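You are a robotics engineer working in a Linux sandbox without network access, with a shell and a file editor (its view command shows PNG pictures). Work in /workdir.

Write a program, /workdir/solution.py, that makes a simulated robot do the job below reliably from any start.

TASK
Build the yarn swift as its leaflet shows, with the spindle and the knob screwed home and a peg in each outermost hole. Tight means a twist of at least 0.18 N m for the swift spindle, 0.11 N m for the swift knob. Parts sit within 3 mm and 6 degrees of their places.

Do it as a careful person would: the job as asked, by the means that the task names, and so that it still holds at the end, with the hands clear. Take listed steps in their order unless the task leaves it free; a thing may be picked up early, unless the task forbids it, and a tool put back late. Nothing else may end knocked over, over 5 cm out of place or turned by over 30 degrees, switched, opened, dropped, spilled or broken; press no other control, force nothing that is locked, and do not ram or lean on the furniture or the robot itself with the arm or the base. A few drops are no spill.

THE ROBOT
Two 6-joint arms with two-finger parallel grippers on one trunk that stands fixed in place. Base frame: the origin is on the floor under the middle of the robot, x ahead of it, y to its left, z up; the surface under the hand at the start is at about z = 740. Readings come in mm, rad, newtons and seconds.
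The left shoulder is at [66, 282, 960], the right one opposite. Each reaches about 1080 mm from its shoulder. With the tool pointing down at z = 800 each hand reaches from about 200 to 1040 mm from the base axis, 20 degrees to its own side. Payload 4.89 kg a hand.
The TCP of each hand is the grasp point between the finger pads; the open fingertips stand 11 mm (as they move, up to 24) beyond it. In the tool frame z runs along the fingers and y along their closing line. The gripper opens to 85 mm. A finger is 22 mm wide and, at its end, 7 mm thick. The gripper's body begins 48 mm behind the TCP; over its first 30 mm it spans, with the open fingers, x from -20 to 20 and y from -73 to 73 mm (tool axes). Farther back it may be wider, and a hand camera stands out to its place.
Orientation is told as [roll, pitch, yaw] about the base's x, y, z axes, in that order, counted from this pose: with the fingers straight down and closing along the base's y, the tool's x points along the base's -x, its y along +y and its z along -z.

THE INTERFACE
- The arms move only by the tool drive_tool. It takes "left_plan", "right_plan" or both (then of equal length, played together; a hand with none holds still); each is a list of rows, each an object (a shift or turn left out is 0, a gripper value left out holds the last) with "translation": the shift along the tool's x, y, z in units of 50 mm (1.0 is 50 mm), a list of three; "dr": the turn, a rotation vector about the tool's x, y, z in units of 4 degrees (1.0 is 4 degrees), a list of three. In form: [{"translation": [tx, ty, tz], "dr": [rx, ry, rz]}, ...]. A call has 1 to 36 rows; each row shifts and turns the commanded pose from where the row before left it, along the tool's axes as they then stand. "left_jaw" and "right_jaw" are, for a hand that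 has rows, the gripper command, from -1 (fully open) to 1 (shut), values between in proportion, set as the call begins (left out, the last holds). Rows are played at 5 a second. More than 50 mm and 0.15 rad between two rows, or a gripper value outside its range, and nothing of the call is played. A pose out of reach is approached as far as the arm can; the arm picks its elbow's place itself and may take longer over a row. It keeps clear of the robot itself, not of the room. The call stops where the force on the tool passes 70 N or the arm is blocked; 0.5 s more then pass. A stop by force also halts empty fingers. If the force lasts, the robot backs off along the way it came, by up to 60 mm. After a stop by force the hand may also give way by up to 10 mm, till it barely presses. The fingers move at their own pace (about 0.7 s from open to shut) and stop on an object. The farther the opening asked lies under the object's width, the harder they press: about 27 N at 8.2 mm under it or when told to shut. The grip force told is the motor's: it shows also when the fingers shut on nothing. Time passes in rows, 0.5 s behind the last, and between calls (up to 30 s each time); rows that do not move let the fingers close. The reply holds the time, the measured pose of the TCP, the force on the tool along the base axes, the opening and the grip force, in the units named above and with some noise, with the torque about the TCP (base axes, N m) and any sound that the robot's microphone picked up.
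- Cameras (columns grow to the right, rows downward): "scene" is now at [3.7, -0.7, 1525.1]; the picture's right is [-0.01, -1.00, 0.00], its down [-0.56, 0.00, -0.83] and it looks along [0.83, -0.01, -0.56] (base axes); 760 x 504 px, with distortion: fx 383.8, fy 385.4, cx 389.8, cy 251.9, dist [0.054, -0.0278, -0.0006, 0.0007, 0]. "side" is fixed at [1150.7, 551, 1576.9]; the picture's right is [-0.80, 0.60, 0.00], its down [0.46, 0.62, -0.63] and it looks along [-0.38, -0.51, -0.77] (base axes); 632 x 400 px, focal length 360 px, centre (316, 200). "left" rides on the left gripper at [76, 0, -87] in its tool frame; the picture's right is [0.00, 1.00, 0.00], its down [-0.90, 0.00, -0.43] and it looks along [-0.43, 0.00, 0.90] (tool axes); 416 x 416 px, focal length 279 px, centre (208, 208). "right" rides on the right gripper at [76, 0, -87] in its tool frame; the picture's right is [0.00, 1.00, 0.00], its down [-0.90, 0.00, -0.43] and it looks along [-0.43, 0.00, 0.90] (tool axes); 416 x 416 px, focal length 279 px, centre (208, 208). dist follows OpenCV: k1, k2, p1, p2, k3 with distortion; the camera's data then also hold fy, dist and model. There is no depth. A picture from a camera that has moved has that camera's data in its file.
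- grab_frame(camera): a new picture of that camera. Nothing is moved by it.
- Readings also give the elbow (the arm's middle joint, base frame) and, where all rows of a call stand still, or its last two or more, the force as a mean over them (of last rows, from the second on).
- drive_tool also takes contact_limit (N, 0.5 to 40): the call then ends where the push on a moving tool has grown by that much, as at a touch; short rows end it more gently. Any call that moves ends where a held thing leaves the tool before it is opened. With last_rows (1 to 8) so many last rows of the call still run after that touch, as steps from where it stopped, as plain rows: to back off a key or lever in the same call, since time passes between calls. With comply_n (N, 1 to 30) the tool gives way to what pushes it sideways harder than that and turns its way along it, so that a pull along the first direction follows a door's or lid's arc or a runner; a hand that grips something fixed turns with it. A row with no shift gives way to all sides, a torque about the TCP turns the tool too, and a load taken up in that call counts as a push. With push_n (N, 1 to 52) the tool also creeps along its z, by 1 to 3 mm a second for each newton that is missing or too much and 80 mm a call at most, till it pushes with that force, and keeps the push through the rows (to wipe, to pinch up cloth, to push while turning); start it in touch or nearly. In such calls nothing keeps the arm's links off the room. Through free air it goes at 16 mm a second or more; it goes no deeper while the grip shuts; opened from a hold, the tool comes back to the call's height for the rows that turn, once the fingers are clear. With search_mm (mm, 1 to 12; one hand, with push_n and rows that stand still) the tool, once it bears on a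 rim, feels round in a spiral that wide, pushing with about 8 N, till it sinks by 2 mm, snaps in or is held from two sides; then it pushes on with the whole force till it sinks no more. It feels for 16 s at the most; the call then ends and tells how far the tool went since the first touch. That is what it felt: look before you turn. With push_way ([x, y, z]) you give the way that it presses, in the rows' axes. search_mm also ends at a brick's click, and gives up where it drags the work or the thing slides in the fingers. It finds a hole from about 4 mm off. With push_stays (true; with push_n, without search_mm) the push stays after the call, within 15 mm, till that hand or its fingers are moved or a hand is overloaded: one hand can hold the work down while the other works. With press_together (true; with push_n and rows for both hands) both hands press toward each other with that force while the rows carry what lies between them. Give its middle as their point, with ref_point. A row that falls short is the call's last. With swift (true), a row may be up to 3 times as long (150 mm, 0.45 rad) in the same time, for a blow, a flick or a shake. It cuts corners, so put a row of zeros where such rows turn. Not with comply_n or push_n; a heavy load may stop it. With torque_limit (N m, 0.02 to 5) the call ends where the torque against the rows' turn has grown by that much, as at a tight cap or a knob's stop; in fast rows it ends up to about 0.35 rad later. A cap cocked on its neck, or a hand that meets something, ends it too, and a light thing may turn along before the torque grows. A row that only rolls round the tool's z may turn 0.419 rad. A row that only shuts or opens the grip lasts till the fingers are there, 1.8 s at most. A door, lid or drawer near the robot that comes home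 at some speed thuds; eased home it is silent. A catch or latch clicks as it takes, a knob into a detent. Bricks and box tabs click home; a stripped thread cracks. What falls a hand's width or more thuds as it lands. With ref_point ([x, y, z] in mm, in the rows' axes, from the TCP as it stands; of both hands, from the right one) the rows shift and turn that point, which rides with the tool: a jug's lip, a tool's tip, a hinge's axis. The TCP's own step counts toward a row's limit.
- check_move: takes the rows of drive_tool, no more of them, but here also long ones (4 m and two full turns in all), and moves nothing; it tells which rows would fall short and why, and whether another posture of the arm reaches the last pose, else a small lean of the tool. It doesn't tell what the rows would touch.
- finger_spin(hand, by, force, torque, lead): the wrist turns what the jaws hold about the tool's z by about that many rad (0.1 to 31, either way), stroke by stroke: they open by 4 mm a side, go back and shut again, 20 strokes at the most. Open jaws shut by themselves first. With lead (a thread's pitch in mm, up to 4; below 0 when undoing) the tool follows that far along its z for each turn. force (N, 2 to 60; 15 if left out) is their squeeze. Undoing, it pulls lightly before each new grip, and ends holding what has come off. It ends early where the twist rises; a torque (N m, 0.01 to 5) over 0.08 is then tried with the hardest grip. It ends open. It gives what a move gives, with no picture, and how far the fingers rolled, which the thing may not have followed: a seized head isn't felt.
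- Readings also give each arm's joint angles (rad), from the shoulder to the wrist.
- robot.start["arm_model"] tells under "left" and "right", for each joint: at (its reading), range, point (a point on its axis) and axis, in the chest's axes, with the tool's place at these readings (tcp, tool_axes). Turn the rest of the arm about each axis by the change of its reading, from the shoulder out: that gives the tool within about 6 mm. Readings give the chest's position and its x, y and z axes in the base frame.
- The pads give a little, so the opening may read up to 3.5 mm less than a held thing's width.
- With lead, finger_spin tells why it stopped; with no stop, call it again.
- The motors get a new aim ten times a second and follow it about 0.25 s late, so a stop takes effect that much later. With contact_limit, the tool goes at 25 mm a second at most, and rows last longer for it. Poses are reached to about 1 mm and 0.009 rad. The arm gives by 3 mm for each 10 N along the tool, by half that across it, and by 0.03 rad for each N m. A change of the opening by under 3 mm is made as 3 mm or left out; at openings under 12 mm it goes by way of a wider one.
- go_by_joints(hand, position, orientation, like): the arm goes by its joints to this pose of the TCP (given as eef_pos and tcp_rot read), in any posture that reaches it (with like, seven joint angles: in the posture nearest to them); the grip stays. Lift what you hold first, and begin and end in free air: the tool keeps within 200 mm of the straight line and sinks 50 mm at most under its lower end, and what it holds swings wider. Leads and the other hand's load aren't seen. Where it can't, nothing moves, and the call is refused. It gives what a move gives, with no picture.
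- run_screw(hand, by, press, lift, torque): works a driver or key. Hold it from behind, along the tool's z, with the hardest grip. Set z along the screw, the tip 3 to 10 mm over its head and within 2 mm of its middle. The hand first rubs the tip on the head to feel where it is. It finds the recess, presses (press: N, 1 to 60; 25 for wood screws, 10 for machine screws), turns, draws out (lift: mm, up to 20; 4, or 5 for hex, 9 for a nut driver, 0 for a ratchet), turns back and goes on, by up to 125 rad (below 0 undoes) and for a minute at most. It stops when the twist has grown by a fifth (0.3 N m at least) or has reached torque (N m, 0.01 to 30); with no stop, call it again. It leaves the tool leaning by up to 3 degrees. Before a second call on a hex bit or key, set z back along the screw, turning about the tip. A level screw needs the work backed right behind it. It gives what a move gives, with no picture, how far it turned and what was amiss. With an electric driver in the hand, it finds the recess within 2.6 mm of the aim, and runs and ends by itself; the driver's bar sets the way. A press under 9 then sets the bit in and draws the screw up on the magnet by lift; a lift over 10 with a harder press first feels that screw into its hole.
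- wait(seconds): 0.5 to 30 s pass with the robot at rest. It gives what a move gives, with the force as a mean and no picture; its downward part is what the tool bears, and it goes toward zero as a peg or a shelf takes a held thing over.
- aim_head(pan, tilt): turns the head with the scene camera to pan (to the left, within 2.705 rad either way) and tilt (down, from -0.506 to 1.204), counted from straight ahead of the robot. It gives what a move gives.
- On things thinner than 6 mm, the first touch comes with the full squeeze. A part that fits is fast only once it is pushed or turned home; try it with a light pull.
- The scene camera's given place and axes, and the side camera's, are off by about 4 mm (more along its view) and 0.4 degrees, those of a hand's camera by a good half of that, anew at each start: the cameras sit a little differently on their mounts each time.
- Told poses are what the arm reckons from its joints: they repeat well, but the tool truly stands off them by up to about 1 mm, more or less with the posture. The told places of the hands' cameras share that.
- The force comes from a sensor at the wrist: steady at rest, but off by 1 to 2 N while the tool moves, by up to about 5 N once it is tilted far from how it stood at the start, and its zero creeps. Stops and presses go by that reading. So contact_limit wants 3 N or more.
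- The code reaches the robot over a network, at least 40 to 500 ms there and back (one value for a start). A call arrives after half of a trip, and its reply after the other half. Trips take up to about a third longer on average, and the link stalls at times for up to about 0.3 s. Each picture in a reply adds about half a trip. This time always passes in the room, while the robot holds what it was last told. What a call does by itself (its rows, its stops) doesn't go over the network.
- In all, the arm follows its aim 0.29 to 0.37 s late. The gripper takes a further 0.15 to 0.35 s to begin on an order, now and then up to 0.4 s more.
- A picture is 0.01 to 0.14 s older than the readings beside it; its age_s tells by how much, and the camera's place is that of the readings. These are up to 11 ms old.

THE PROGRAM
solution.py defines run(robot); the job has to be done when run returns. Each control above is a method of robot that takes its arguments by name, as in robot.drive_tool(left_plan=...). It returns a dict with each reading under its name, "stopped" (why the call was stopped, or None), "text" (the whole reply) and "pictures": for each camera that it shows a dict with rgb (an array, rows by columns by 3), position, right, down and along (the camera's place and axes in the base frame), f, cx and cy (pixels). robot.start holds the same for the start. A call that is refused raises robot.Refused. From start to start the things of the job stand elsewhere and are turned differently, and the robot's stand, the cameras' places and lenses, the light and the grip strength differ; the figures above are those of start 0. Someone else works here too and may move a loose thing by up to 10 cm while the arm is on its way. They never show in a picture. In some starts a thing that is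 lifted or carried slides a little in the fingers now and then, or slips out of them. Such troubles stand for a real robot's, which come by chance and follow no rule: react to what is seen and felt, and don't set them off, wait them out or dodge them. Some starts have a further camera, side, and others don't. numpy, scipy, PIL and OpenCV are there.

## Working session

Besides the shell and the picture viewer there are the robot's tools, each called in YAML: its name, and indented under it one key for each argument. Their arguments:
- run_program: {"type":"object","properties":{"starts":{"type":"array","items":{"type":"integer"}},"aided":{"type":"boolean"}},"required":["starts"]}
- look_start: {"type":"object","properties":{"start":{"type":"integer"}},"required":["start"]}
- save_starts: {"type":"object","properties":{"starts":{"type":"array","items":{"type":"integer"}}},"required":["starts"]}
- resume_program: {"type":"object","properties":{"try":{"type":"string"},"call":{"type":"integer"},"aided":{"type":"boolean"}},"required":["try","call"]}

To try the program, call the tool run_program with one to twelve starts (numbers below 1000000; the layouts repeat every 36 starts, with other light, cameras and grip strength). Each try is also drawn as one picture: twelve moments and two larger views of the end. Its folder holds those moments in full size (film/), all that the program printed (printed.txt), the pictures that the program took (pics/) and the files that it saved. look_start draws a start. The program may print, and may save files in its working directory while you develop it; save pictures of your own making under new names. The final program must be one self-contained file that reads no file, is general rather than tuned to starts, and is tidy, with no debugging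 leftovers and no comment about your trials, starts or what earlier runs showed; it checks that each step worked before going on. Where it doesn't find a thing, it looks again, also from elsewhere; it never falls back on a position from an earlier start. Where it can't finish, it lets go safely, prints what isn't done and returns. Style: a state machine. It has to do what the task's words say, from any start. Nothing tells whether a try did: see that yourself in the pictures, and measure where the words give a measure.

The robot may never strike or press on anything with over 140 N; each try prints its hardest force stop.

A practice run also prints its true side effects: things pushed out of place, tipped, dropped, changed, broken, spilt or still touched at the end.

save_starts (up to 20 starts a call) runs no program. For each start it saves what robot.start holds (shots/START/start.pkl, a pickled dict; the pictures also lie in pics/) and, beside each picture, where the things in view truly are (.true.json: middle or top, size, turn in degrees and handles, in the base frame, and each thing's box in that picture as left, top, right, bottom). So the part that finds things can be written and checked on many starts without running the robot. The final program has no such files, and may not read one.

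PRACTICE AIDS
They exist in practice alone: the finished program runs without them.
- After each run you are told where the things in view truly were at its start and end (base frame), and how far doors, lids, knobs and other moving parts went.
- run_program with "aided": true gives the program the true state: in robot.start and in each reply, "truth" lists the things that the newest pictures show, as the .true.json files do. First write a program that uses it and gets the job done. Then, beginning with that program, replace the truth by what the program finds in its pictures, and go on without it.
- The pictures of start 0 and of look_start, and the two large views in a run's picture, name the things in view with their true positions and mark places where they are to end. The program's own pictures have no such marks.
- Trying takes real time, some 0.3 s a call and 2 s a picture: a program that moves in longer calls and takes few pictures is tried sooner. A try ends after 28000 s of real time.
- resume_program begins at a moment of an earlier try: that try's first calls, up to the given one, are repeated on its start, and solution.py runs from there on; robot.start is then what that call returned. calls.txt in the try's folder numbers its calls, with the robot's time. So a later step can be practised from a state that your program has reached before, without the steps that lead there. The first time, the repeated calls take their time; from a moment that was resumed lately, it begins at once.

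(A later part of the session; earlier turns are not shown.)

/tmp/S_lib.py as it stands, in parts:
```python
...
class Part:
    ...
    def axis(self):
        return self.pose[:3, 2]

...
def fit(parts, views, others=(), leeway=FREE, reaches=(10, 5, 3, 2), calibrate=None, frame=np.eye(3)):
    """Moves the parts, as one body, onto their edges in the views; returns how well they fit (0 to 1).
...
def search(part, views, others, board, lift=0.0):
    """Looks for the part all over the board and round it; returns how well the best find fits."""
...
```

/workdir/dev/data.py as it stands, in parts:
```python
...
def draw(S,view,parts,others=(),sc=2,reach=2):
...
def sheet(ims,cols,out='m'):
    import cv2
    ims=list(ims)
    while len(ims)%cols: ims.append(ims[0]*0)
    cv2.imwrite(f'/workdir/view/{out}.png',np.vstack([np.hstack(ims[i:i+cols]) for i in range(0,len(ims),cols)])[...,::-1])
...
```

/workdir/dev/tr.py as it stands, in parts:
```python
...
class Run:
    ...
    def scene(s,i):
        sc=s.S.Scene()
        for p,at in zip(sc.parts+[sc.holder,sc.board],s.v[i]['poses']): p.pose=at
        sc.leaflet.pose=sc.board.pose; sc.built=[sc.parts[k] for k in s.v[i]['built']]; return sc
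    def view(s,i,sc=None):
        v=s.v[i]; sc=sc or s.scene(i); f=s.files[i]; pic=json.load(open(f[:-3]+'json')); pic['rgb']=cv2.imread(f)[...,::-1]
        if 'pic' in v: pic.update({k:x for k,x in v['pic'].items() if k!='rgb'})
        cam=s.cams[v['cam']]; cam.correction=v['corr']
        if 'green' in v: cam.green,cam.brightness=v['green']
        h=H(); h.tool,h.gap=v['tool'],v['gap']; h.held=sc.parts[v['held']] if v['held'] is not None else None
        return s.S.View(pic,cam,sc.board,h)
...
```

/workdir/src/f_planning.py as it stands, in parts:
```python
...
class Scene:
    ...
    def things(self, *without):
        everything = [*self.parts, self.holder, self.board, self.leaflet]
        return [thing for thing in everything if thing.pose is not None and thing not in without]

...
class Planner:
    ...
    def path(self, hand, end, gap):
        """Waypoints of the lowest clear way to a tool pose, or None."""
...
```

run_program:
  starts: [0,1,2,3,5,10,12,13,19,27]
  aided: true

```text
start 0: the program ran to its end; ended at 1651 s after 744 calls; force stops 0; side effects: none; picture: runs/020_start0/film.png
truly, at the start (base frame, mm): swift foot middle [745.0, 126.0, 758.0], turned -84.0 degrees; cross foot middle [796.0, -182.0, 758.0], turned 2.0 degrees; nylon washer middle [683.0, -79.0, 753.0], turned -90.0 degrees; nylon washer middle [931.0, 219.0, 753.0], turned 18.0 degrees; swift arm middle [780.0, 327.0, 757.0], turned 2.0 degrees; swift arm middle [778.0, 402.0, 757.0], turned 2.0 degrees; yarn peg middle [749.0, -264.0, 806.0], turned -88.0 degrees; yarn peg middle [799.0, -262.0, 806.0], turned -88.0 degrees; yarn peg middle [849.0, -261.0, 806.0], turned -88.0 degrees; yarn peg middle [899.0, -259.0, 806.0], turned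 -88.0 degrees; swift spindle middle [657.0, -247.0, 764.0], turned -91.0 degrees; swift knob middle [739.0, -101.0, 760.0], turned -76.0 degrees; peg holder middle [799.0, -262.0, 760.0], turned -88.0 degrees; yarn swift project board middle [788.0, 72.0, 744.0], turned -88.0 degrees
truly, at the end (base frame, mm): swift foot middle [730.0, 88.0, 758.0], turned -44.0 degrees; cross foot middle [730.0, 89.0, 758.0], turned 46.0 degrees; nylon washer middle [730.0, 88.0, 801.0], turned -83.0 degrees; nylon washer middle [730.0, 89.0, 825.0], turned 1.0 degrees; swift arm middle [730.0, 89.0, 813.0], turned -44.0 degrees; swift arm middle [730.0, 89.0, 813.0], turned 46.0 degrees; yarn peg middle [838.0, 200.0, 856.0], turned -63.0 degrees; yarn peg middle [622.0, -22.0, 856.0], turned -64.0 degrees; yarn peg middle [859.0, -255.0, 806.0], turned -88.0 degrees; yarn peg middle [909.0, -253.0, 806.0], turned -88.0 degrees; swift spindle middle [730.0, 88.0, 796.0], turned -111.0 degrees; swift knob middle [730.0, 88.0, 841.0], turned -44.0 degrees; peg holder middle [809.0, -257.0, 760.0], turned -88.0 degrees; yarn swift leaflet middle [1128.0, 36.0, 873.0], turned -83.0 degrees; yarn swift project board middle [795.0, 78.0, 744.0], turned -88.0 degrees
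Setback while trying to lay the cross foot into it: the cross foot does not go into its place
Setback while trying to lay the cross foot into it: the cross foot slipped out of the fingers
Setback while trying to stand the spindle in the feet: the spindle does not go into its place
Setback while trying to screw the knob home: the right arm was stopped: stopped in row 3 (right hand): the arm was blocked (forearm on something outside); the commanded pose is now the measured one
Setback while trying to screw the knob home: the right arm was stopped: stopped in row 4 (right hand): the arm was blocked (forearm on something outside); the commanded pose is now the measured one
Setback while trying to screw the knob home: the right arm was stopped: stopped in row 4 (right hand): the arm was blocked (forearm on something outside); the commanded pose is now the measured one
Setback while trying to screw the knob home: the right arm was stopped: stopped in row 4 (right hand): the arm was blocked (forearm on something outside); the commanded pose is now the measured one
Setback while trying to screw the knob home: the right arm was stopped: stopped in row 4 (right hand): the arm was blocked (forearm on something outside); the commanded pose is now the measured one
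CRASH :start + 36]}, **options)
  File "solution.py", line 2071, in f
    if _SIM[0] > LIMIT: raise TimeoutError('dev limit')
                        ^^^^^^^^^^^^^^^^^^^^^^^^^^^^^^^
TimeoutError: dev limit

start 1: the program ran to its end; ended at 1178 s after 519 calls; force stops 0; side effects: none; picture: runs/020_start1/film.png
truly, at the start (base frame, mm): swift foot middle [732.0, 108.0, 758.0], turned 179.0 degrees; cross foot middle [799.0, -175.0, 758.0], turned 2.0 degrees; nylon washer middle [705.0, 230.0, 753.0], turned -24.0 degrees; nylon washer middle [867.0, 229.0, 753.0], turned -180.0 degrees; swift arm middle [780.0, 334.0, 757.0], turned 2.0 degrees; swift arm middle [778.0, 409.0, 757.0], turned 2.0 degrees; yarn peg middle [752.0, -257.0, 806.0], turned -88.0 degrees; yarn peg middle [802.0, -255.0, 806.0], turned -88.0 degrees; yarn peg middle [851.0, -253.0, 806.0], turned -88.0 degrees; yarn peg middle [901.0, -252.0, 806.0], turned -88.0 degrees; swift spindle middle [830.0, -73.0, 764.0], turned 176.0 degrees; swift knob middle [594.0, -75.0, 755.0], turned -84.0 degrees; yarn swift project board middle [789.0, 80.0, 744.0], turned -88.0 degrees; peg holder middle [802.0, -255.0, 760.0], turned -88.0 degrees
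truly, at the end (base frame, mm): swift foot middle [741.0, 59.0, 758.0], turned 167.0 degrees; cross foot middle [741.0, 60.0, 758.0], turned 77.0 degrees; nylon washer middle [741.0, 60.0, 801.0], turned -35.0 degrees; nylon washer middle [741.0, 60.0, 825.0], turned 164.0 degrees; swift arm middle [742.0, 59.0, 813.0], turned -13.0 degrees; swift arm middle [741.0, 59.0, 813.0], turned -103.0 degrees; yarn peg middle [752.0, -257.0, 806.0], turned -88.0 degrees; yarn peg middle [802.0, -255.0, 806.0], turned -88.0 degrees; yarn peg middle [852.0, -254.0, 806.0], turned -88.0 degrees; yarn peg middle [902.0, -252.0, 806.0], turned -88.0 degrees; swift spindle middle [741.0, 59.0, 796.0], turned 98.0 degrees; swift knob middle [671.0, 174.0, 764.0], turned -90.0 degrees; peg holder middle [802.0, -255.0, 760.0], turned -88.0 degrees
Setback while trying to stand the spindle in the feet: the spindle does not go into its place
Setback while trying to start the knob on the spindle: something is under the knob
Setback while trying to start the knob on the spindle: something is under the knob
Setback while trying to start the knob on the spindle: something is under the knob
Setback while trying to start the knob on the spindle: something is under the knob
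Setback while trying to start the knob on the spindle: something is under the knob
Setback while trying to start the knob on the spindle: something is under the knob
Setback while trying to start the knob on the spindle: something is under the knob
Setback while trying to start the knob on the spindle: something is under the knob
Not done: start the knob on the spindle; screw the knob home; stand a peg in each outermost hole; check the swift.

start 2: the program ran to its end; ended at 1215 s after 486 calls; force stops 0; side effects: none; picture: runs/020_start2/film.png
truly, at the start (base frame, mm): swift foot middle [815.0, 69.0, 758.0], turned 100.0 degrees; cross foot middle [843.0, -183.0, 758.0], turned -1.0 degrees; nylon washer middle [856.0, 266.0, 753.0], turned 119.0 degrees; nylon washer middle [965.0, 206.0, 753.0], turned -112.0 degrees; swift arm middle [850.0, 327.0, 757.0], turned -1.0 degrees; swift arm middle [851.0, 402.0, 757.0], turned -1.0 degrees; yarn peg middle [791.0, -262.0, 806.0], turned -91.0 degrees; yarn peg middle [841.0, -263.0, 806.0], turned -91.0 degrees; yarn peg middle [891.0, -263.0, 806.0], turned -91.0 degrees; yarn peg middle [941.0, -264.0, 806.0], turned -91.0 degrees; swift spindle middle [720.0, 26.0, 764.0], turned -24.0 degrees; swift knob middle [645.0, 8.0, 751.0], turned -107.0 degrees; peg holder middle [841.0, -263.0, 760.0], turned -91.0 degrees; yarn swift project board middle [846.0, 72.0, 744.0], turned -91.0 degrees
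truly, at the end (base frame, mm): swift foot middle [837.0, 164.0, 758.0], turned 133.0 degrees; cross foot middle [837.0, 164.0, 758.0], turned 44.0 degrees; nylon washer middle [838.0, 164.0, 801.0], turned 102.0 degrees; nylon washer middle [966.0, 206.0, 753.0], turned -112.0 degrees; swift arm middle [851.0, 338.0, 757.0], turned 0.0 degrees; swift arm middle [852.0, 402.0, 757.0], turned -1.0 degrees; yarn peg middle [792.0, -262.0, 806.0], turned -91.0 degrees; yarn peg middle [842.0, -262.0, 806.0], turned -91.0 degrees; yarn peg middle [892.0, -263.0, 806.0], turned -91.0 degrees; yarn peg middle [942.0, -264.0, 806.0], turned -91.0 degrees; swift spindle middle [837.0, 164.0, 796.0], turned 43.0 degrees; swift knob middle [645.0, 8.0, 751.0], turned -107.0 degrees
Setback while trying to screw the spindle home: the spindle is not screwed home
Setback while trying to put on the lower arm: the fingers did not get the arm right
Setback while trying to put on the lower arm: the fingers did not get the arm right
Setback while trying to put on the lower arm: the fingers did not get the arm right
Setback while trying to put on the lower arm: the fingers did not get the arm right
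Setback while trying to put on the lower arm: the fingers did not get the arm right
Setback while trying to put on the lower arm: the fingers did not get the arm right
Setback while trying to put on the lower arm: the fingers did not get the arm right
Setback while trying to put on the lower arm: the fingers did not get the arm right
Not done: put on the lower arm; put on the upper arm; put on the upper washer; start the knob on the spindle; screw the knob home; stand a peg in each outermost hole; check the swift.

start 3: the program ran to its end; ended at 1651 s after 721 calls; force stops 0; side effects: swift spindle is still touched; picture: runs/020_start3/film.png
truly, at the start (base frame, mm): swift foot middle [743.0, -43.0, 758.0], turned 29.0 degrees; cross foot middle [786.0, -167.0, 758.0], turned 1.0 degrees; nylon washer middle [708.0, 171.0, 753.0], turned -12.0 degrees; nylon washer middle [879.0, 209.0, 753.0], turned 18.0 degrees; swift arm middle [777.0, 343.0, 757.0], turned 1.0 degrees; swift arm middle [775.0, 418.0, 757.0], turned 1.0 degrees; yarn peg middle [738.0, -248.0, 806.0], turned -89.0 degrees; yarn peg middle [788.0, -247.0, 806.0], turned -89.0 degrees; yarn peg middle [838.0, -246.0, 806.0], turned -89.0 degrees; yarn peg middle [888.0, -245.0, 806.0], turned -89.0 degrees; swift spindle middle [816.0, -426.0, 755.0], turned -80.0 degrees; swift knob middle [650.0, 176.0, 760.0], turned -86.0 degrees; yarn swift project board middle [781.0, 88.0, 744.0], turned -89.0 degrees; peg holder middle [788.0, -247.0, 760.0], turned -89.0 degrees
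truly, at the end (base frame, mm): swift foot middle [715.0, 8.0, 758.0], turned 46.0 degrees; cross foot middle [715.0, 8.0, 758.0], turned -44.0 degrees; nylon washer middle [708.0, 171.0, 753.0], turned -12.0 degrees; nylon washer middle [879.0, 209.0, 753.0], turned 18.0 degrees; swift arm middle [777.0, 343.0, 757.0], turned 1.0 degrees; swift arm middle [775.0, 418.0, 757.0], turned 1.0 degrees; yarn peg middle [738.0, -248.0, 806.0], turned -89.0 degrees; yarn peg middle [788.0, -247.0, 806.0], turned -89.0 degrees; yarn peg middle [838.0, -246.0, 806.0], turned -89.0 degrees; yarn peg middle [888.0, -245.0, 806.0], turned -89.0 degrees; swift spindle middle [727.0, -154.0, 803.0], turned 90.0 degrees; swift knob middle [650.0, 176.0, 760.0], turned -86.0 degrees; peg holder middle [788.0, -247.0, 760.0], turned -89.0 degrees; yarn swift project board middle [781.0, 88.0, 744.0], turned -89.0 degrees; yarn swift leaflet middle [1109.0, -20.0, 873.0], turned -83.0 degrees
Setback while trying to stand the spindle in the feet: no grip was found for the spindle
Setback while trying to stand the spindle in the feet: no grip was found for the spindle
Setback while trying to stand the spindle in the feet: no grip was found for the spindle
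Setback while trying to stand the spindle in the feet: no grip was found for the spindle
Setback while trying to stand the spindle in the feet: no grip was found for the spindle
CRASH b_frame(camera=hand.name)
  File "solution.py", line 2071, in f
    if _SIM[0] > LIMIT: raise TimeoutError('dev limit')
                        ^^^^^^^^^^^^^^^^^^^^^^^^^^^^^^^
TimeoutError: dev limit

start 5: the program ran to its end; ended at 423 s after 239 calls; force stops 0; side effects: none; picture: runs/020_start5/film.png
truly, at the start (base frame, mm): swift foot middle [800.0, 105.0, 758.0], turned -94.0 degrees; cross foot middle [799.0, -224.0, 758.0], turned 0.0 degrees; nylon washer middle [610.0, 32.0, 750.0], turned 150.0 degrees; nylon washer middle [953.0, 141.0, 753.0], turned 14.0 degrees; swift arm middle [795.0, 286.0, 757.0], turned 0.0 degrees; swift arm middle [794.0, 361.0, 757.0], turned 0.0 degrees; yarn peg middle [750.0, -305.0, 806.0], turned -90.0 degrees; yarn peg middle [800.0, -304.0, 806.0], turned -90.0 degrees; yarn peg middle [850.0, -304.0, 806.0], turned -90.0 degrees; yarn peg middle [900.0, -304.0, 806.0], turned -90.0 degrees; swift spindle middle [778.0, -363.0, 755.0], turned 93.0 degrees; swift knob middle [743.0, -86.0, 760.0], turned -33.0 degrees; peg holder middle [800.0, -304.0, 760.0], turned -90.0 degrees; yarn swift project board middle [797.0, 31.0, 744.0], turned -90.0 degrees
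truly, at the end (base frame, mm): swift foot middle [800.0, 105.0, 758.0], turned -94.0 degrees; cross foot middle [799.0, -224.0, 758.0], turned 0.0 degrees; nylon washer middle [610.0, 32.0, 750.0], turned 150.0 degrees; nylon washer middle [953.0, 141.0, 753.0], turned 14.0 degrees; swift arm middle [795.0, 286.0, 757.0], turned 0.0 degrees; swift arm middle [794.0, 361.0, 757.0], turned 0.0 degrees; yarn peg middle [750.0, -305.0, 806.0], turned -90.0 degrees; yarn peg middle [800.0, -304.0, 806.0], turned -90.0 degrees; yarn peg middle [850.0, -304.0, 806.0], turned -90.0 degrees; yarn peg middle [900.0, -304.0, 806.0], turned -90.0 degrees; swift spindle middle [778.0, -363.0, 755.0], turned 93.0 degrees; swift knob middle [743.0, -86.0, 760.0], turned -33.0 degrees; peg holder middle [800.0, -304.0, 760.0], turned -90.0 degrees
Setback while trying to lay down the swift foot: the swift foot is not where it was
Setback while trying to lay down the swift foot: the swift foot is not where it was
Setback while trying to lay down the swift foot: the swift foot is not where it was
Setback while trying to lay down the swift foot: the swift foot is not where it was
Setback while trying to lay down the swift foot: the swift foot is not where it was
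Setback while trying to lay down the swift foot: the swift foot is not where it was
Setback while trying to lay down the swift foot: the swift foot is not where it was
Setback while trying to lay down the swift foot: the swift foot is not where it was
Not done: lay down the swift foot; lay the cross foot into it; stand the spindle in the feet; screw the spindle home; put on the lower washer; put on the lower arm; put on the upper arm; put on the upper washer; start the knob on the spindle; screw the knob home; stand a peg in each outermost hole; check the swift.

start 10: the program ran to its end; ended at 410 s after 239 calls; force stops 0; side effects: none; picture: runs/020_start10/film.png
truly, at the start (base frame, mm): swift foot middle [668.0, 71.0, 758.0], turned 93.0 degrees; cross foot middle [787.0, -239.0, 758.0], turned 1.0 degrees; nylon washer middle [749.0, 409.0, 749.0], turned 95.0 degrees; nylon washer middle [934.0, -83.0, 753.0], turned -23.0 degrees; swift arm middle [808.0, 244.0, 757.0], turned -173.0 degrees; swift arm middle [781.0, 346.0, 757.0], turned 1.0 degrees; yarn peg middle [737.0, -320.0, 806.0], turned -89.0 degrees; yarn peg middle [787.0, -319.0, 806.0], turned -89.0 degrees; yarn peg middle [837.0, -319.0, 806.0], turned -89.0 degrees; yarn peg middle [887.0, -318.0, 806.0], turned -89.0 degrees; swift spindle middle [897.0, -360.0, 764.0], turned 1.0 degrees; swift knob middle [807.0, -145.0, 760.0], turned 55.0 degrees; peg holder middle [787.0, -319.0, 760.0], turned -89.0 degrees; yarn swift project board middle [784.0, 16.0, 744.0], turned -89.0 degrees
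truly, at the end (base frame, mm): swift foot middle [668.0, 71.0, 758.0], turned 93.0 degrees; cross foot middle [787.0, -239.0, 758.0], turned 1.0 degrees; nylon washer middle [749.0, 409.0, 749.0], turned 95.0 degrees; nylon washer middle [934.0, -83.0, 753.0], turned -23.0 degrees; swift arm middle [808.0, 244.0, 757.0], turned -173.0 degrees; swift arm middle [781.0, 346.0, 757.0], turned 1.0 degrees; yarn peg middle [737.0, -320.0, 806.0], turned -89.0 degrees; yarn peg middle [787.0, -319.0, 806.0], turned -89.0 degrees; yarn peg middle [837.0, -319.0, 806.0], turned -89.0 degrees; yarn peg middle [887.0, -318.0, 806.0], turned -89.0 degrees; swift spindle middle [897.0, -360.0, 764.0], turned 1.0 degrees; swift knob middle [807.0, -145.0, 760.0], turned 55.0 degrees; peg holder middle [787.0, -319.0, 760.0], turned -89.0 degrees
Setback while trying to lay down the swift foot: the swift foot is not where it was
Setback while trying to lay down the swift foot: the swift foot is not where it was
Setback while trying to lay down the swift foot: the swift foot is not where it was
Setback while trying to lay down the swift foot: the swift foot is not where it was
Setback while trying to lay down the swift foot: the swift foot is not where it was
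Setback while trying to lay down the swift foot: the swift foot is not where it was
Setback while trying to lay down the swift foot: the swift foot is not where it was
Setback while trying to lay down the swift foot: the swift foot is not where it was
Not done: lay down the swift foot; lay the cross foot into it; stand the spindle in the feet; screw the spindle home; put on the lower washer; put on the lower arm; put on the upper arm; put on the upper washer; start the knob on the spindle; screw the knob home; stand a peg in each outermost hole; check the swift.

start 12: the program ran to its end; ended at 751 s after 365 calls; force stops 0; side effects: none; picture: runs/020_start12/film.png
truly, at the start (base frame, mm): swift foot middle [849.0, 114.0, 758.0], turned -89.0 degrees; cross foot middle [843.0, -140.0, 758.0], turned 0.0 degrees; nylon washer middle [681.0, 356.0, 753.0], turned 149.0 degrees; nylon washer middle [937.0, 171.0, 753.0], turned -54.0 degrees; swift arm middle [777.0, 123.0, 757.0], turned 93.0 degrees; swift arm middle [835.0, 444.0, 757.0], turned 1.0 degrees; yarn peg middle [794.0, -222.0, 806.0], turned -89.0 degrees; yarn peg middle [844.0, -221.0, 806.0], turned -89.0 degrees; yarn peg middle [894.0, -220.0, 806.0], turned -89.0 degrees; yarn peg middle [944.0, -219.0, 806.0], turned -89.0 degrees; swift spindle middle [743.0, -166.0, 782.0], turned 35.0 degrees; swift knob middle [638.0, -147.0, 755.0], turned 81.0 degrees; peg holder middle [844.0, -221.0, 760.0], turned -89.0 degrees; yarn swift project board middle [839.0, 114.0, 744.0], turned -89.0 degrees
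truly, at the end (base frame, mm): swift foot middle [768.0, 132.0, 758.0], turned -45.0 degrees; cross foot middle [768.0, 132.0, 758.0], turned 45.0 degrees; nylon washer middle [681.0, 356.0, 753.0], turned 149.0 degrees; nylon washer middle [937.0, 171.0, 753.0], turned -54.0 degrees; swift arm middle [802.0, -67.0, 757.0], turned -180.0 degrees; swift arm middle [835.0, 444.0, 757.0], turned 1.0 degrees; yarn peg middle [794.0, -222.0, 806.0], turned -89.0 degrees; yarn peg middle [844.0, -221.0, 806.0], turned -89.0 degrees; yarn peg middle [894.0, -220.0, 806.0], turned -89.0 degrees; yarn peg middle [944.0, -219.0, 806.0], turned -89.0 degrees; swift spindle middle [779.0, -5.0, 763.0], turned 89.0 degrees; swift knob middle [638.0, -147.0, 755.0], turned 81.0 degrees
Setback while trying to stand the spindle in the feet: the spindle is not where it was
Setback while trying to stand the spindle in the feet: the spindle is not where it was
Setback while trying to stand the spindle in the feet: the spindle is not where it was
Setback while trying to stand the spindle in the feet: the spindle is not where it was
Setback while trying to stand the spindle in the feet: the spindle is not where it was
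Setback while trying to stand the spindle in the feet: the spindle is not where it was
Setback while trying to stand the spindle in the feet: the spindle is not where it was
Setback while trying to stand the spindle in the feet: the spindle is not where it was
Not done: stand the spindle in the feet; screw the spindle home; put on the lower washer; put on the lower arm; put on the upper arm; put on the upper washer; start the knob on the spindle; screw the knob home; stand a peg in each outermost hole; check the swift.

start 13: the program ran to its end; ended at 1122 s after 494 calls; force stops 0; side effects: pressed on deep bench with the arm or base; picture: runs/020_start13/film.png
truly, at the start (base frame, mm): swift foot middle [801.0, 169.0, 758.0], turned 153.0 degrees; cross foot middle [786.0, 17.0, 758.0], turned 1.0 degrees; nylon washer middle [765.0, 460.0, 753.0], turned -163.0 degrees; nylon washer middle [954.0, 139.0, 753.0], turned -53.0 degrees; swift arm middle [775.0, 527.0, 757.0], turned 1.0 degrees; swift arm middle [773.0, 602.0, 757.0], turned 1.0 degrees; yarn peg middle [737.0, -64.0, 806.0], turned -89.0 degrees; yarn peg middle [787.0, -63.0, 806.0], turned -89.0 degrees; yarn peg middle [837.0, -62.0, 806.0], turned -89.0 degrees; yarn peg middle [887.0, -61.0, 806.0], turned -89.0 degrees; swift spindle middle [587.0, 198.0, 754.0], turned 123.0 degrees; swift knob middle [736.0, 331.0, 760.0], turned 11.0 degrees; peg holder middle [787.0, -63.0, 760.0], turned -89.0 degrees; yarn swift project board middle [780.0, 272.0, 744.0], turned -89.0 degrees
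truly, at the end (base frame, mm): swift foot middle [741.0, 210.0, 758.0], turned 136.0 degrees; cross foot middle [741.0, 210.0, 758.0], turned 46.0 degrees; nylon washer middle [741.0, 210.0, 825.0], turned 178.0 degrees; nylon washer middle [740.0, 210.0, 801.0], turned -49.0 degrees; swift arm middle [741.0, 211.0, 813.0], turned -45.0 degrees; swift arm middle [741.0, 211.0, 813.0], turned 45.0 degrees; yarn peg middle [738.0, -64.0, 806.0], turned -89.0 degrees; yarn peg middle [788.0, -63.0, 806.0], turned -89.0 degrees; yarn peg middle [838.0, -62.0, 806.0], turned -89.0 degrees; yarn peg middle [888.0, -61.0, 806.0], turned -89.0 degrees; swift spindle middle [741.0, 210.0, 796.0], turned -73.0 degrees; swift knob middle [741.0, 210.0, 847.0], turned 5.0 degrees; yarn swift project board middle [781.0, 272.0, 744.0], turned -89.0 degrees
Setback while trying to screw the knob home: the right arm was stopped: stopped in row 9 (right hand): the arm was blocked (forearm on something outside); the commanded pose is now the measured one
Setback while trying to screw the knob home: the right arm was stopped: stopped in row 9 (right hand): the arm was blocked (forearm on something outside); the commanded pose is now the measured one
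Setback while trying to screw the knob home: the right arm was stopped: stopped in row 9 (right hand): the arm was blocked (forearm on something outside); the commanded pose is now the measured one
Setback while trying to screw the knob home: the right arm was stopped: stopped in row 9 (right hand): the arm was blocked (forearm on something outside); the commanded pose is now the measured one
Setback while trying to screw the knob home: the right arm was stopped: stopped in row 8 (right hand): the arm was blocked (forearm on something outside); the commanded pose is now the measured one
Setback while trying to screw the knob home: the right arm was stopped: stopped in row 9 (right hand): the arm was blocked (forearm on something outside); the commanded pose is now the measured one
Setback while trying to screw the knob home: the right arm was stopped: stopped in row 9 (right hand): the arm was blocked (forearm on something outside); the commanded pose is now the measured one
Setback while trying to screw the knob home: the right arm was stopped: stopped in row 9 (right hand): the arm was blocked (forearm on something outside); the commanded pose is now the measured one
Not done: screw the knob home; stand a peg in each outermost hole; check the swift.

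start 19: the program ran to its end; ended at 1652 s after 658 calls; force stops 0; side effects: swift peg3 is still touched; picture: runs/020_start19/film.png
truly, at the start (base frame, mm): swift foot middle [603.0, -19.0, 757.0], turned -90.0 degrees; cross foot middle [784.0, -132.0, 758.0], turned -1.0 degrees; nylon washer middle [652.0, 223.0, 753.0], turned -155.0 degrees; nylon washer middle [876.0, 181.0, 753.0], turned 121.0 degrees; swift arm middle [795.0, 378.0, 757.0], turned -1.0 degrees; swift arm middle [797.0, 453.0, 757.0], turned -1.0 degrees; yarn peg middle [732.0, -211.0, 806.0], turned -91.0 degrees; yarn peg middle [782.0, -212.0, 806.0], turned -91.0 degrees; yarn peg middle [832.0, -213.0, 806.0], turned -91.0 degrees; yarn peg middle [882.0, -214.0, 806.0], turned -91.0 degrees; swift spindle middle [776.0, -75.0, 764.0], turned -96.0 degrees; swift knob middle [630.0, 153.0, 760.0], turned 96.0 degrees; peg holder middle [782.0, -212.0, 760.0], turned -91.0 degrees; yarn swift project board middle [790.0, 123.0, 744.0], turned -91.0 degrees
truly, at the end (base frame, mm): swift foot middle [740.0, 96.0, 758.0], turned -91.0 degrees; cross foot middle [740.0, 96.0, 758.0], turned 0.0 degrees; nylon washer middle [740.0, 96.0, 801.0], turned -173.0 degrees; nylon washer middle [740.0, 96.0, 825.0], turned 110.0 degrees; swift arm middle [740.0, 95.0, 813.0], turned -91.0 degrees; swift arm middle [740.0, 96.0, 813.0], turned -1.0 degrees; yarn peg middle [742.0, 250.0, 856.0], turned -56.0 degrees; yarn peg middle [737.0, -60.0, 856.0], turned -80.0 degrees; yarn peg middle [585.0, 99.0, 856.0], turned -62.0 degrees; yarn peg middle [704.0, -136.0, 756.0], turned 90.0 degrees; swift spindle middle [740.0, 96.0, 796.0], turned -155.0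 degrees; swift knob middle [740.0, 96.0, 841.0], turned 97.0 degrees; peg holder middle [782.0, -212.0, 760.0], turned -91.0 degrees; yarn swift project board middle [790.0, 123.0, 744.0], turned -91.0 degrees
Setback while trying to stand a peg in each outermost hole: the peg slipped out of the fingers
Setback while trying to stand a peg in each outermost hole: no grip was found for the peg
Setback while trying to stand a peg in each outermost hole: the fingers did not get the peg right
Setback while trying to stand a peg in each outermost hole: there is no clear way for the right hand
CRASH :start + 36]}, **options)
  File "solution.py", line 2071, in f
    if _SIM[0] > LIMIT: raise TimeoutError('dev limit')
                        ^^^^^^^^^^^^^^^^^^^^^^^^^^^^^^^
TimeoutError: dev limit

start 27: the program ran to its end; ended at 1652 s after 691 calls; force stops 0; side effects: pressed on deep bench with the arm or base; picture: runs/020_start27/film.png
truly, at the start (base frame, mm): swift foot middle [820.0, 170.0, 758.0], turned -5.0 degrees; cross foot middle [835.0, -135.0, 758.0], turned 0.0 degrees; nylon washer middle [785.0, 521.0, 744.0], turned -1.0 degrees; nylon washer middle [900.0, 66.0, 753.0], turned -44.0 degrees; swift arm middle [835.0, 375.0, 757.0], turned 0.0 degrees; swift arm middle [835.0, 450.0, 757.0], turned 0.0 degrees; yarn peg middle [785.0, -215.0, 806.0], turned -90.0 degrees; yarn peg middle [835.0, -215.0, 806.0], turned -90.0 degrees; yarn peg middle [885.0, -215.0, 806.0], turned -90.0 degrees; yarn peg middle [935.0, -215.0, 806.0], turned -90.0 degrees; swift spindle middle [708.0, -269.0, 755.0], turned 115.0 degrees; swift knob middle [706.0, 38.0, 760.0], turned 7.0 degrees; peg holder middle [835.0, -215.0, 760.0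], turned -90.0 degrees
truly, at the end (base frame, mm): swift foot middle [785.0, 141.0, 758.0], turned 4.0 degrees; cross foot middle [785.0, 141.0, 758.0], turned -86.0 degrees; nylon washer middle [785.0, 141.0, 825.0], turned -21.0 degrees; nylon washer middle [785.0, 141.0, 801.0], turned -39.0 degrees; swift arm middle [785.0, 141.0, 813.0], turned 4.0 degrees; swift arm middle [785.0, 141.0, 813.0], turned -87.0 degrees; yarn peg middle [785.0, -214.0, 806.0], turned -90.0 degrees; yarn peg middle [835.0, -214.0, 806.0], turned -90.0 degrees; yarn peg middle [885.0, -215.0, 806.0], turned -90.0 degrees; yarn peg middle [971.0, 47.0, 756.0], turned 20.0 degrees; swift spindle middle [785.0, 141.0, 796.0], turned 58.0 degrees; swift knob middle [785.0, 141.0, 841.0], turned 144.0 degrees
Setback while trying to lay the cross foot into it: the cross foot is not where it was
Setback while trying to put on the upper washer: the fingers cannot get at the washer
Setback while trying to put on the upper washer: the fingers cannot get at the washer
Setback while trying to put on the upper washer: the fingers cannot get at the washer
Setback while trying to put on the upper washer: the fingers cannot get at the washer
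Setback while trying to start the knob on the spindle: the knob does not sit right
Setback while trying to screw the knob home: the right arm was stopped: stopped in row 4 (right hand): the arm was blocked (forearm on something outside); the commanded pose is now the measured one
Setback while trying to screw the knob home: the right arm was stopped: stopped in row 5 (right hand): the arm was blocked (forearm on something outside); the commanded pose is now the measured one
Setback while trying to screw the knob home: the right arm was stopped: stopped in row 4 (right hand): the arm was blocked (forearm on something outside); the commanded pose is now the measured one
Setback while trying to screw the knob home: the right arm was stopped: stopped in row 4 (right hand): the arm was blocked (forearm on something outside); the commanded pose is now the measured one
Setback while trying to screw the knob home: the right arm was stopped: stopped in row 5 (right hand): the arm was blocked (forearm on something outside); the commanded pose is now the measured one
Setback while trying to stand a peg in each outermost hole: the peg slipped out of the fingers
CRASH :start + 36]}, **options)
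  File "solution.py", line 2071, in f
    if _SIM[0] > LIMIT: raise TimeoutError('dev limit')
                        ^^^^^^^^^^^^^^^^^^^^^^^^^^^^^^^
TimeoutError: dev limit
```

```bash
cd /workdir && tail -qn1 runs/020_*/trace.txt && cat > dev/t.sh <<'E'
#!/bin/bash
# t.sh RUN FROM_PATTERN [lines]
grep -m1 -A${3:-30} -- "$2" /workdir/runs/$1/trace.txt | sed 's/ cpu[0-9]*//; s/  */ /g; s/\[ /[/g' | cut -c1-${4:-170}
E
chmod +x dev/t.sh; dev/t.sh 020_start5 "== FOOT" 8; dev/t.sh 020_start10 "== FOOT" 8;  dev/t.sh 020_start12 "== SPINDLE" 24; dev/t.sh 020_start27 "== CROSS_FOOT" 8
```

```text
[c744 v187 t1651 cpu95] end rss 223
[c519 v136 t1178 cpu78] end rss 221
[c239 v98 t410 cpu32] end rss 221
[c365 v132 t751 cpu65] end rss 222
[c494 v141 t1122 cpu71] end rss 222
[c658 v186 t1652 cpu147] end rss 222
[c486 v149 t1215 cpu75] end rss 230
[c691 v206 t1652 cpu132] end rss 223
[c721 v210 t1651 cpu175] end rss 221
[c239 v98 t423 cpu33] end rss 221
[c41 v18 t61] == FOOT
[c45 v20 t85] located swift foot [800.3 104.6 757.8] tilt0.0 yaw85.9 | truth-est [-0.3 0.4 0.2] tilt0 yaw-94.0
[c45 v20 t85] pick swift foot left lean0 cost0.6 open56 grip [0. 0. 16.5] goal [737.2 39.9 758. ] tilt0.0 yaw45.6
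[c48 v21 t96] SETBACK the swift foot is not where it was
[c68 v29 t123] survey swift foot [801. 104. 757.] t0; cross foot [801. -225. 757.] t180; arm [796. 285. 751.] t0; arm [795. 360. 751.] t179; peg [751. -305. 806.] t0; peg
[c68 v29 t123] == FOOT
[c72 v31 t131] located swift foot [800.3 104.4 757.8] tilt0.0 yaw85.9 | truth-est [-0.3 0.6 0.2] tilt0 yaw-94.0
[c72 v31 t131] pick swift foot left lean0 cost0.6 open56 grip [0. 0. 16.5] goal [737.2 39.9 758. ] tilt0.0 yaw45.6
[c75 v32 t142] SETBACK the swift foot is not where it was
[c41 v18 t67] == FOOT
[c45 v20 t88] located swift foot [668. 69.8 757.9] tilt0.1 yaw93.3 | truth-est [0. 1.2 0.1] tilt0 yaw93.0
[c45 v20 t88] pick swift foot left lean0 cost0.6 open56 grip [0. 0. 16.5] goal [713.4 45. 758.2] tilt0.2 yaw135.5
[c48 v21 t97] SETBACK the swift foot is not where it was
[c68 v29 t124] survey swift foot [668. 69. 760.] t0; cross foot [786. -240. 758.] t180; arm [780. 346. 764.] t179; arm [805. 244. 765.] t1; peg [737. -320. 806.] t0; peg 
[c68 v29 t124] == FOOT
[c72 v31 t131] located swift foot [667.8 69.8 758. ] tilt0.0 yaw93.3 | truth-est [0.2 1.2 -0. ] tilt0 yaw93.0
[c72 v31 t131] pick swift foot left lean0 cost0.5 open56 grip [0. 0. 16.5] goal [713.4 45. 758.2] tilt0.2 yaw135.5
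[c75 v32 t140] SETBACK the swift foot is not where it was
[c148 v44 t317] == SPINDLE
[c154 v47 t330] located spindle [778.9 -6.1 762.5] tilt90.1 yaw86.6 | truth-est [0.1 1.1 0.5] tilt90 yaw89.0
[c154 v47 t330] pick spindle left lean45 cost2.8 open46 grip [10.3 0. 8. ] goal [767.1 131. 802. ] tilt0.1 yaw-119.7
[c157 v48 t342] SETBACK the spindle is not where it was
[c177 v56 t371] swift 0.91 [767.3 131.6 757. ] tilt0.1 yaw135.2 | truth-est [0.7 0.4 1. ] tilt0 yaw-45.0
[c177 v56 t371] survey arm [800. -69. 757.] t0; arm [834. 445. 758.] t180; peg [893. -221. 807.] t0; peg [792. -223. 807.] t0; peg [843. -222. 807.] t0; peg [942. -220. 8
[c177 v56 t371] == SPINDLE
[c183 v59 t386] located spindle [778.8 -6.1 762.5] tilt90.5 yaw-89.6 | truth-est [0.2 1.1 0.5] tilt90 yaw89.0
[c183 v59 t386] pick spindle left lean45 cost2.8 open46 grip [10.3 0. 8. ] goal [767.2 131.7 801.5] tilt0.1 yaw-89.8
[c186 v60 t398] SETBACK the spindle is not where it was
[c206 v68 t427] swift 0.92 [767.3 131.8 756.8] tilt0.0 yaw135.2 | truth-est [0.7 0.2 1.2] tilt0 yaw-45.0
[c206 v68 t427] survey arm [801. -69. 757.] t0; arm [834. 445. 758.] t180; peg [893. -221. 807.] t0; peg [793. -223. 807.] t0; peg [843. -222. 807.] t0; peg [943. -220. 8
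[c206 v68 t427] == SPINDLE
[c212 v71 t442] located spindle [779. -6. 762.3] tilt89.8 yaw-90.9 | truth-est [-0. 1. 0.7] tilt90 yaw89.0
[c212 v71 t442] pick spindle left lean45 cost2.8 open46 grip [10.3 0. 8. ] goal [767.3 131.8 801.3] tilt0.0 yaw-74.8
[c215 v72 t455] SETBACK the spindle is not where it was
[c235 v80 t485] swift 0.92 [767.3 131.7 756.6] tilt0.0 yaw135.2 | truth-est [0.7 0.3 1.4] tilt0 yaw-45.0
[c235 v80 t485] survey arm [800. -68. 757.] t0; arm [834. 445. 758.] t180; peg [892. -221. 807.] t0; peg [792. -222. 808.] t0; peg [843. -222. 807.] t0; peg [942. -220. 8
[c235 v80 t485] == SPINDLE
[c241 v83 t500] located spindle [779. -6. 762.4] tilt90.0 yaw-90.9 | truth-est [0. 1. 0.6] tilt90 yaw89.0
[c241 v83 t500] pick spindle left lean45 cost2.8 open46 grip [10.3 0. 8. ] goal [767.3 131.6 801.1] tilt0.0 yaw-104.8
[c245 v84 t514] SETBACK the spindle is not where it was
[c265 v92 t544] swift 0.93 [767.4 131.6 756.4] tilt0.1 yaw135.3 | truth-est [0.6 0.4 1.6] tilt0 yaw-45.0
[c265 v92 t544] survey arm [800. -69. 757.] t0; arm [834. 445. 757.] t180; peg [893. -221. 807.] t0; peg [793. -223. 808.] t0; peg [843. -222. 807.] t0; peg [943. -220. 8
[c265 v92 t544] == SPINDLE
[c63 v24 t114] == CROSS_FOOT
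[c69 v26 t131] located cross foot [835.6 -135.8 757.9] tilt180.0 yaw-0.0 | truth-est [-0.6 0.8 0.1] tilt180 yaw0.0
[c69 v26 t131] pick cross foot right lean0 cost3.7 open56 grip [-35. 0. 18.5] goal [785. 140.4 763.4] tilt180.0 yaw104.8
[c71 v27 t135] SETBACK the cross foot is not where it was
[c91 v35 t161] swift 0.73 [785.8 140.3 757.1] tilt0.1 yaw-165.2 | truth-est [1.2 -0.3 0.9] tilt0 yaw15.0
[c91 v35 t161] survey cross foot [818. -78. 758.] t180; arm [834. 451. 757.] t180; arm [834. 376. 757.] t0; peg [936. -216. 806.] t0; peg [835. -216. 806.] t0; peg [785. 
[c91 v35 t161] == CROSS_FOOT
[c95 v37 t171] located cross foot [817.5 -77.9 757.7] tilt179.9 yaw176.2 | truth-est [-0.5 0.9 0.3] tilt180 yaw-4.0
[c95 v37 t171] pick cross foot left lean0 cost3.1 open56 grip [-35. 0. 18.5] goal [785.8 140.3 762.6] tilt179.9 yaw104.8
```

```bash
cd /workdir && cat > /tmp/a.py <<'E'
import sys; sys.path.insert(0,'/workdir/dev')
from tr import *
np.set_printoptions(precision=1,suppress=True,linewidth=150)
S=data.lib(); ims=[]
for r,i,k in (('020_start5',20,0),('020_start10',20,0),('020_start12',47,8)):
    R=Run(S,r); sc=R.scene(i); v=R.view(i); p=sc.parts[k]; b=p.pose; oth=sc.things(sc.leaflet,sc.board,p)
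    a=data.draw(S,v,[p],oth,sc=1.4); play=2; tilt=.003 if abs(p.axis[2])>.9999 else .04
    s=S.fit([p],[v],oth,(play,play,.3*play,tilt,tilt,.02*play),(8,5,3,2)); print(r,s,p.position-b[:3,3])
    ims.append(np.vstack([a,data.draw(S,v,[p],oth,sc=1.4)]))
data.sheet(ims,3)
E
python /tmp/a.py
```

```text
020_start5 0.593447336793005 [-1.3 -4.6 -0.7]
020_start10 0.33010858906325463 [-1.6 -1.1  0.3]
020_start12 0.8586109758052712 [3.9 2.1 1.1]
```

View /workdir/view/m.png

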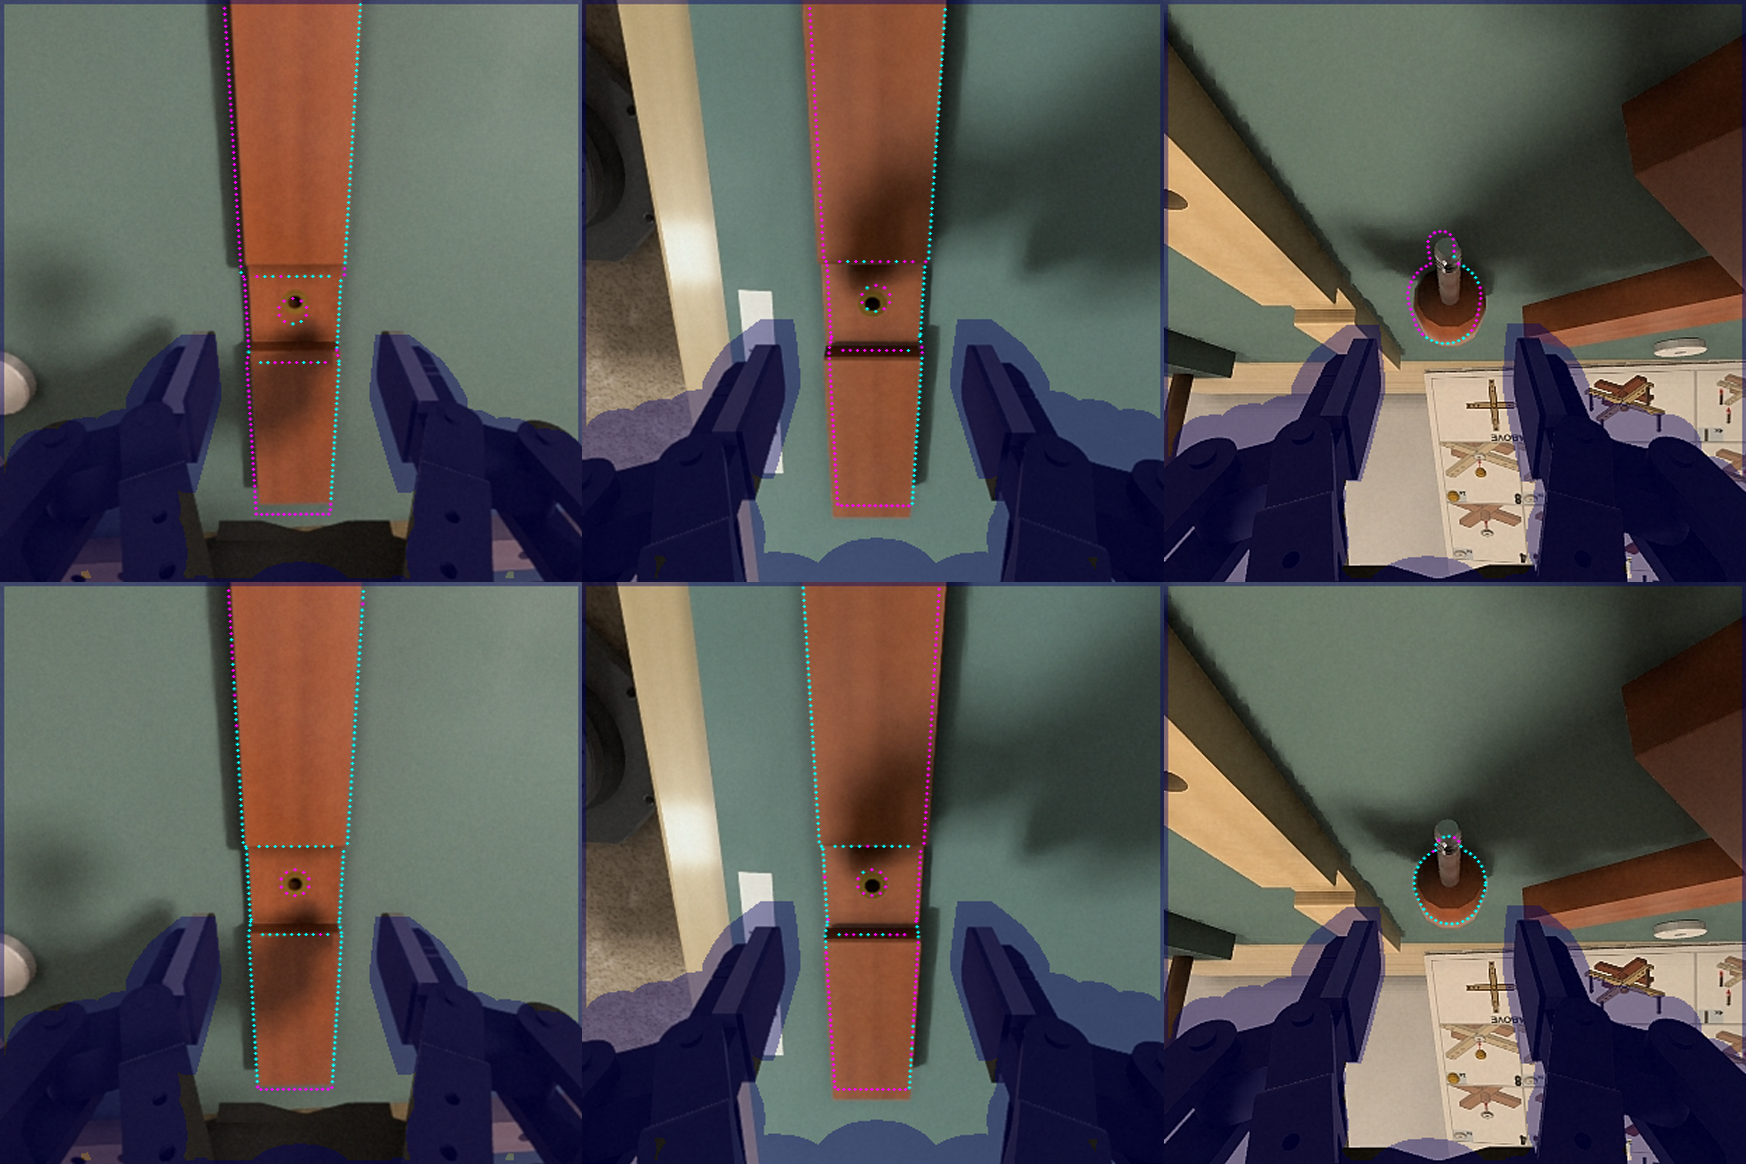

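```bash
cd /workdir && for r in runs/020_*; do echo -n "$r "; grep calibrated $r/trace.txt | sed 's/.*calibrated//' | tr '\n' ' '; echo; done; cat > /tmp/a.py <<'E'
import sys; sys.path.insert(0,'/workdir/dev')
from tr import *
np.set_printoptions(precision=1,suppress=True,linewidth=150)
S=data.lib(); ims=[]
for r in ('020_start5','020_start10'):
    R=Run(S,r); V=[R.view(i) for i in range(9)]; sc=R.scene(0); t=S.Part('b',S.ARM); print(S.search(t,V[:4],[],sc.board),t.position,t.axis)
    print(S.fit([t],V[4:],(),S.RESTING,(10,8,5,3,2,2),R.cams['left']),t.position,R.cams['left'].correction[:3,3])
    ims+=[data.draw(S,v,[t],sc=1) for v in V[4:8]]
data.sheet(ims,4)
E
python /tmp/a.py
```

```text
runs/020_start0  left [-0.5 -1.8 -2.6] [-0.2 -0.1  0.2]  right [-1.2  0.6 -0.4] [-0.   0.1  0.1] 
runs/020_start1  left [1.4 0.5 1.4] [ 0.   0.1 -0. ]  right [ 0.4 -1.1 -2.8] [-0.3 -0.2  0.1] 
runs/020_start10  left [0.3 1.4 0.2] [ 0.1 -0.1  0. ]  right [-0.8  0.6  0.5] [0.2 0.2 0.1] 
runs/020_start12  left [ 2.7 -1.5  0.1] [0.1 0.1 0.2]  right [ 0.  -2.9 -6. ] [-0.1  0.2  0.2] 
runs/020_start13  left [ 0.3  0.4 -1. ] [ 0.2 -0.1  0.3]  right [ 0.5  0.8 -0.5] [-0.1  0.4 -0. ] 
runs/020_start19  left [-1.7 -1.3  1.2] [-0.1 -0.  -0.1]  right [-0.  -0.5 -1.7] [ 0.1  0.  -0.1] 
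runs/020_start2  left [0.1 1.4 0.7] [-0.1  0.  -0. ]  right [ 1.  -0.8 -0.8] [-0.2  0.  -0.2] 
runs/020_start27  left [ 0.7  0.5 -4.1] [-0.  -0.2  0.1]  right [-0.7 -1.4 -2.8] [-0.2 -0.1  0.1] 
runs/020_start3  left [-2.1  1.3  3.1] [-0.3  0.1 -0.1]  right [ 0.7 -1.  -1.6] [-0.1 -0.   0. ] 
runs/020_start5  left [-1.9 -3.1 -1.9] [ 0.1 -0.1  0.1]  right [ 1.1 -0.1  0.1] [-0.2  0.   0.1] 
0.8592540953832882 [800.5 287.  751.2] [-0. -0.  1.]
0.940631217298585 [794.7 284.7 751.2] [-1.9 -3.1 -1.9]
0.9341778177540088 [779.1 346.6 763.3] [-0.   0.1 -1. ]
0.9522430015397966 [780.2 345.2 763.3] [-0.2  0.2  1. ]
```

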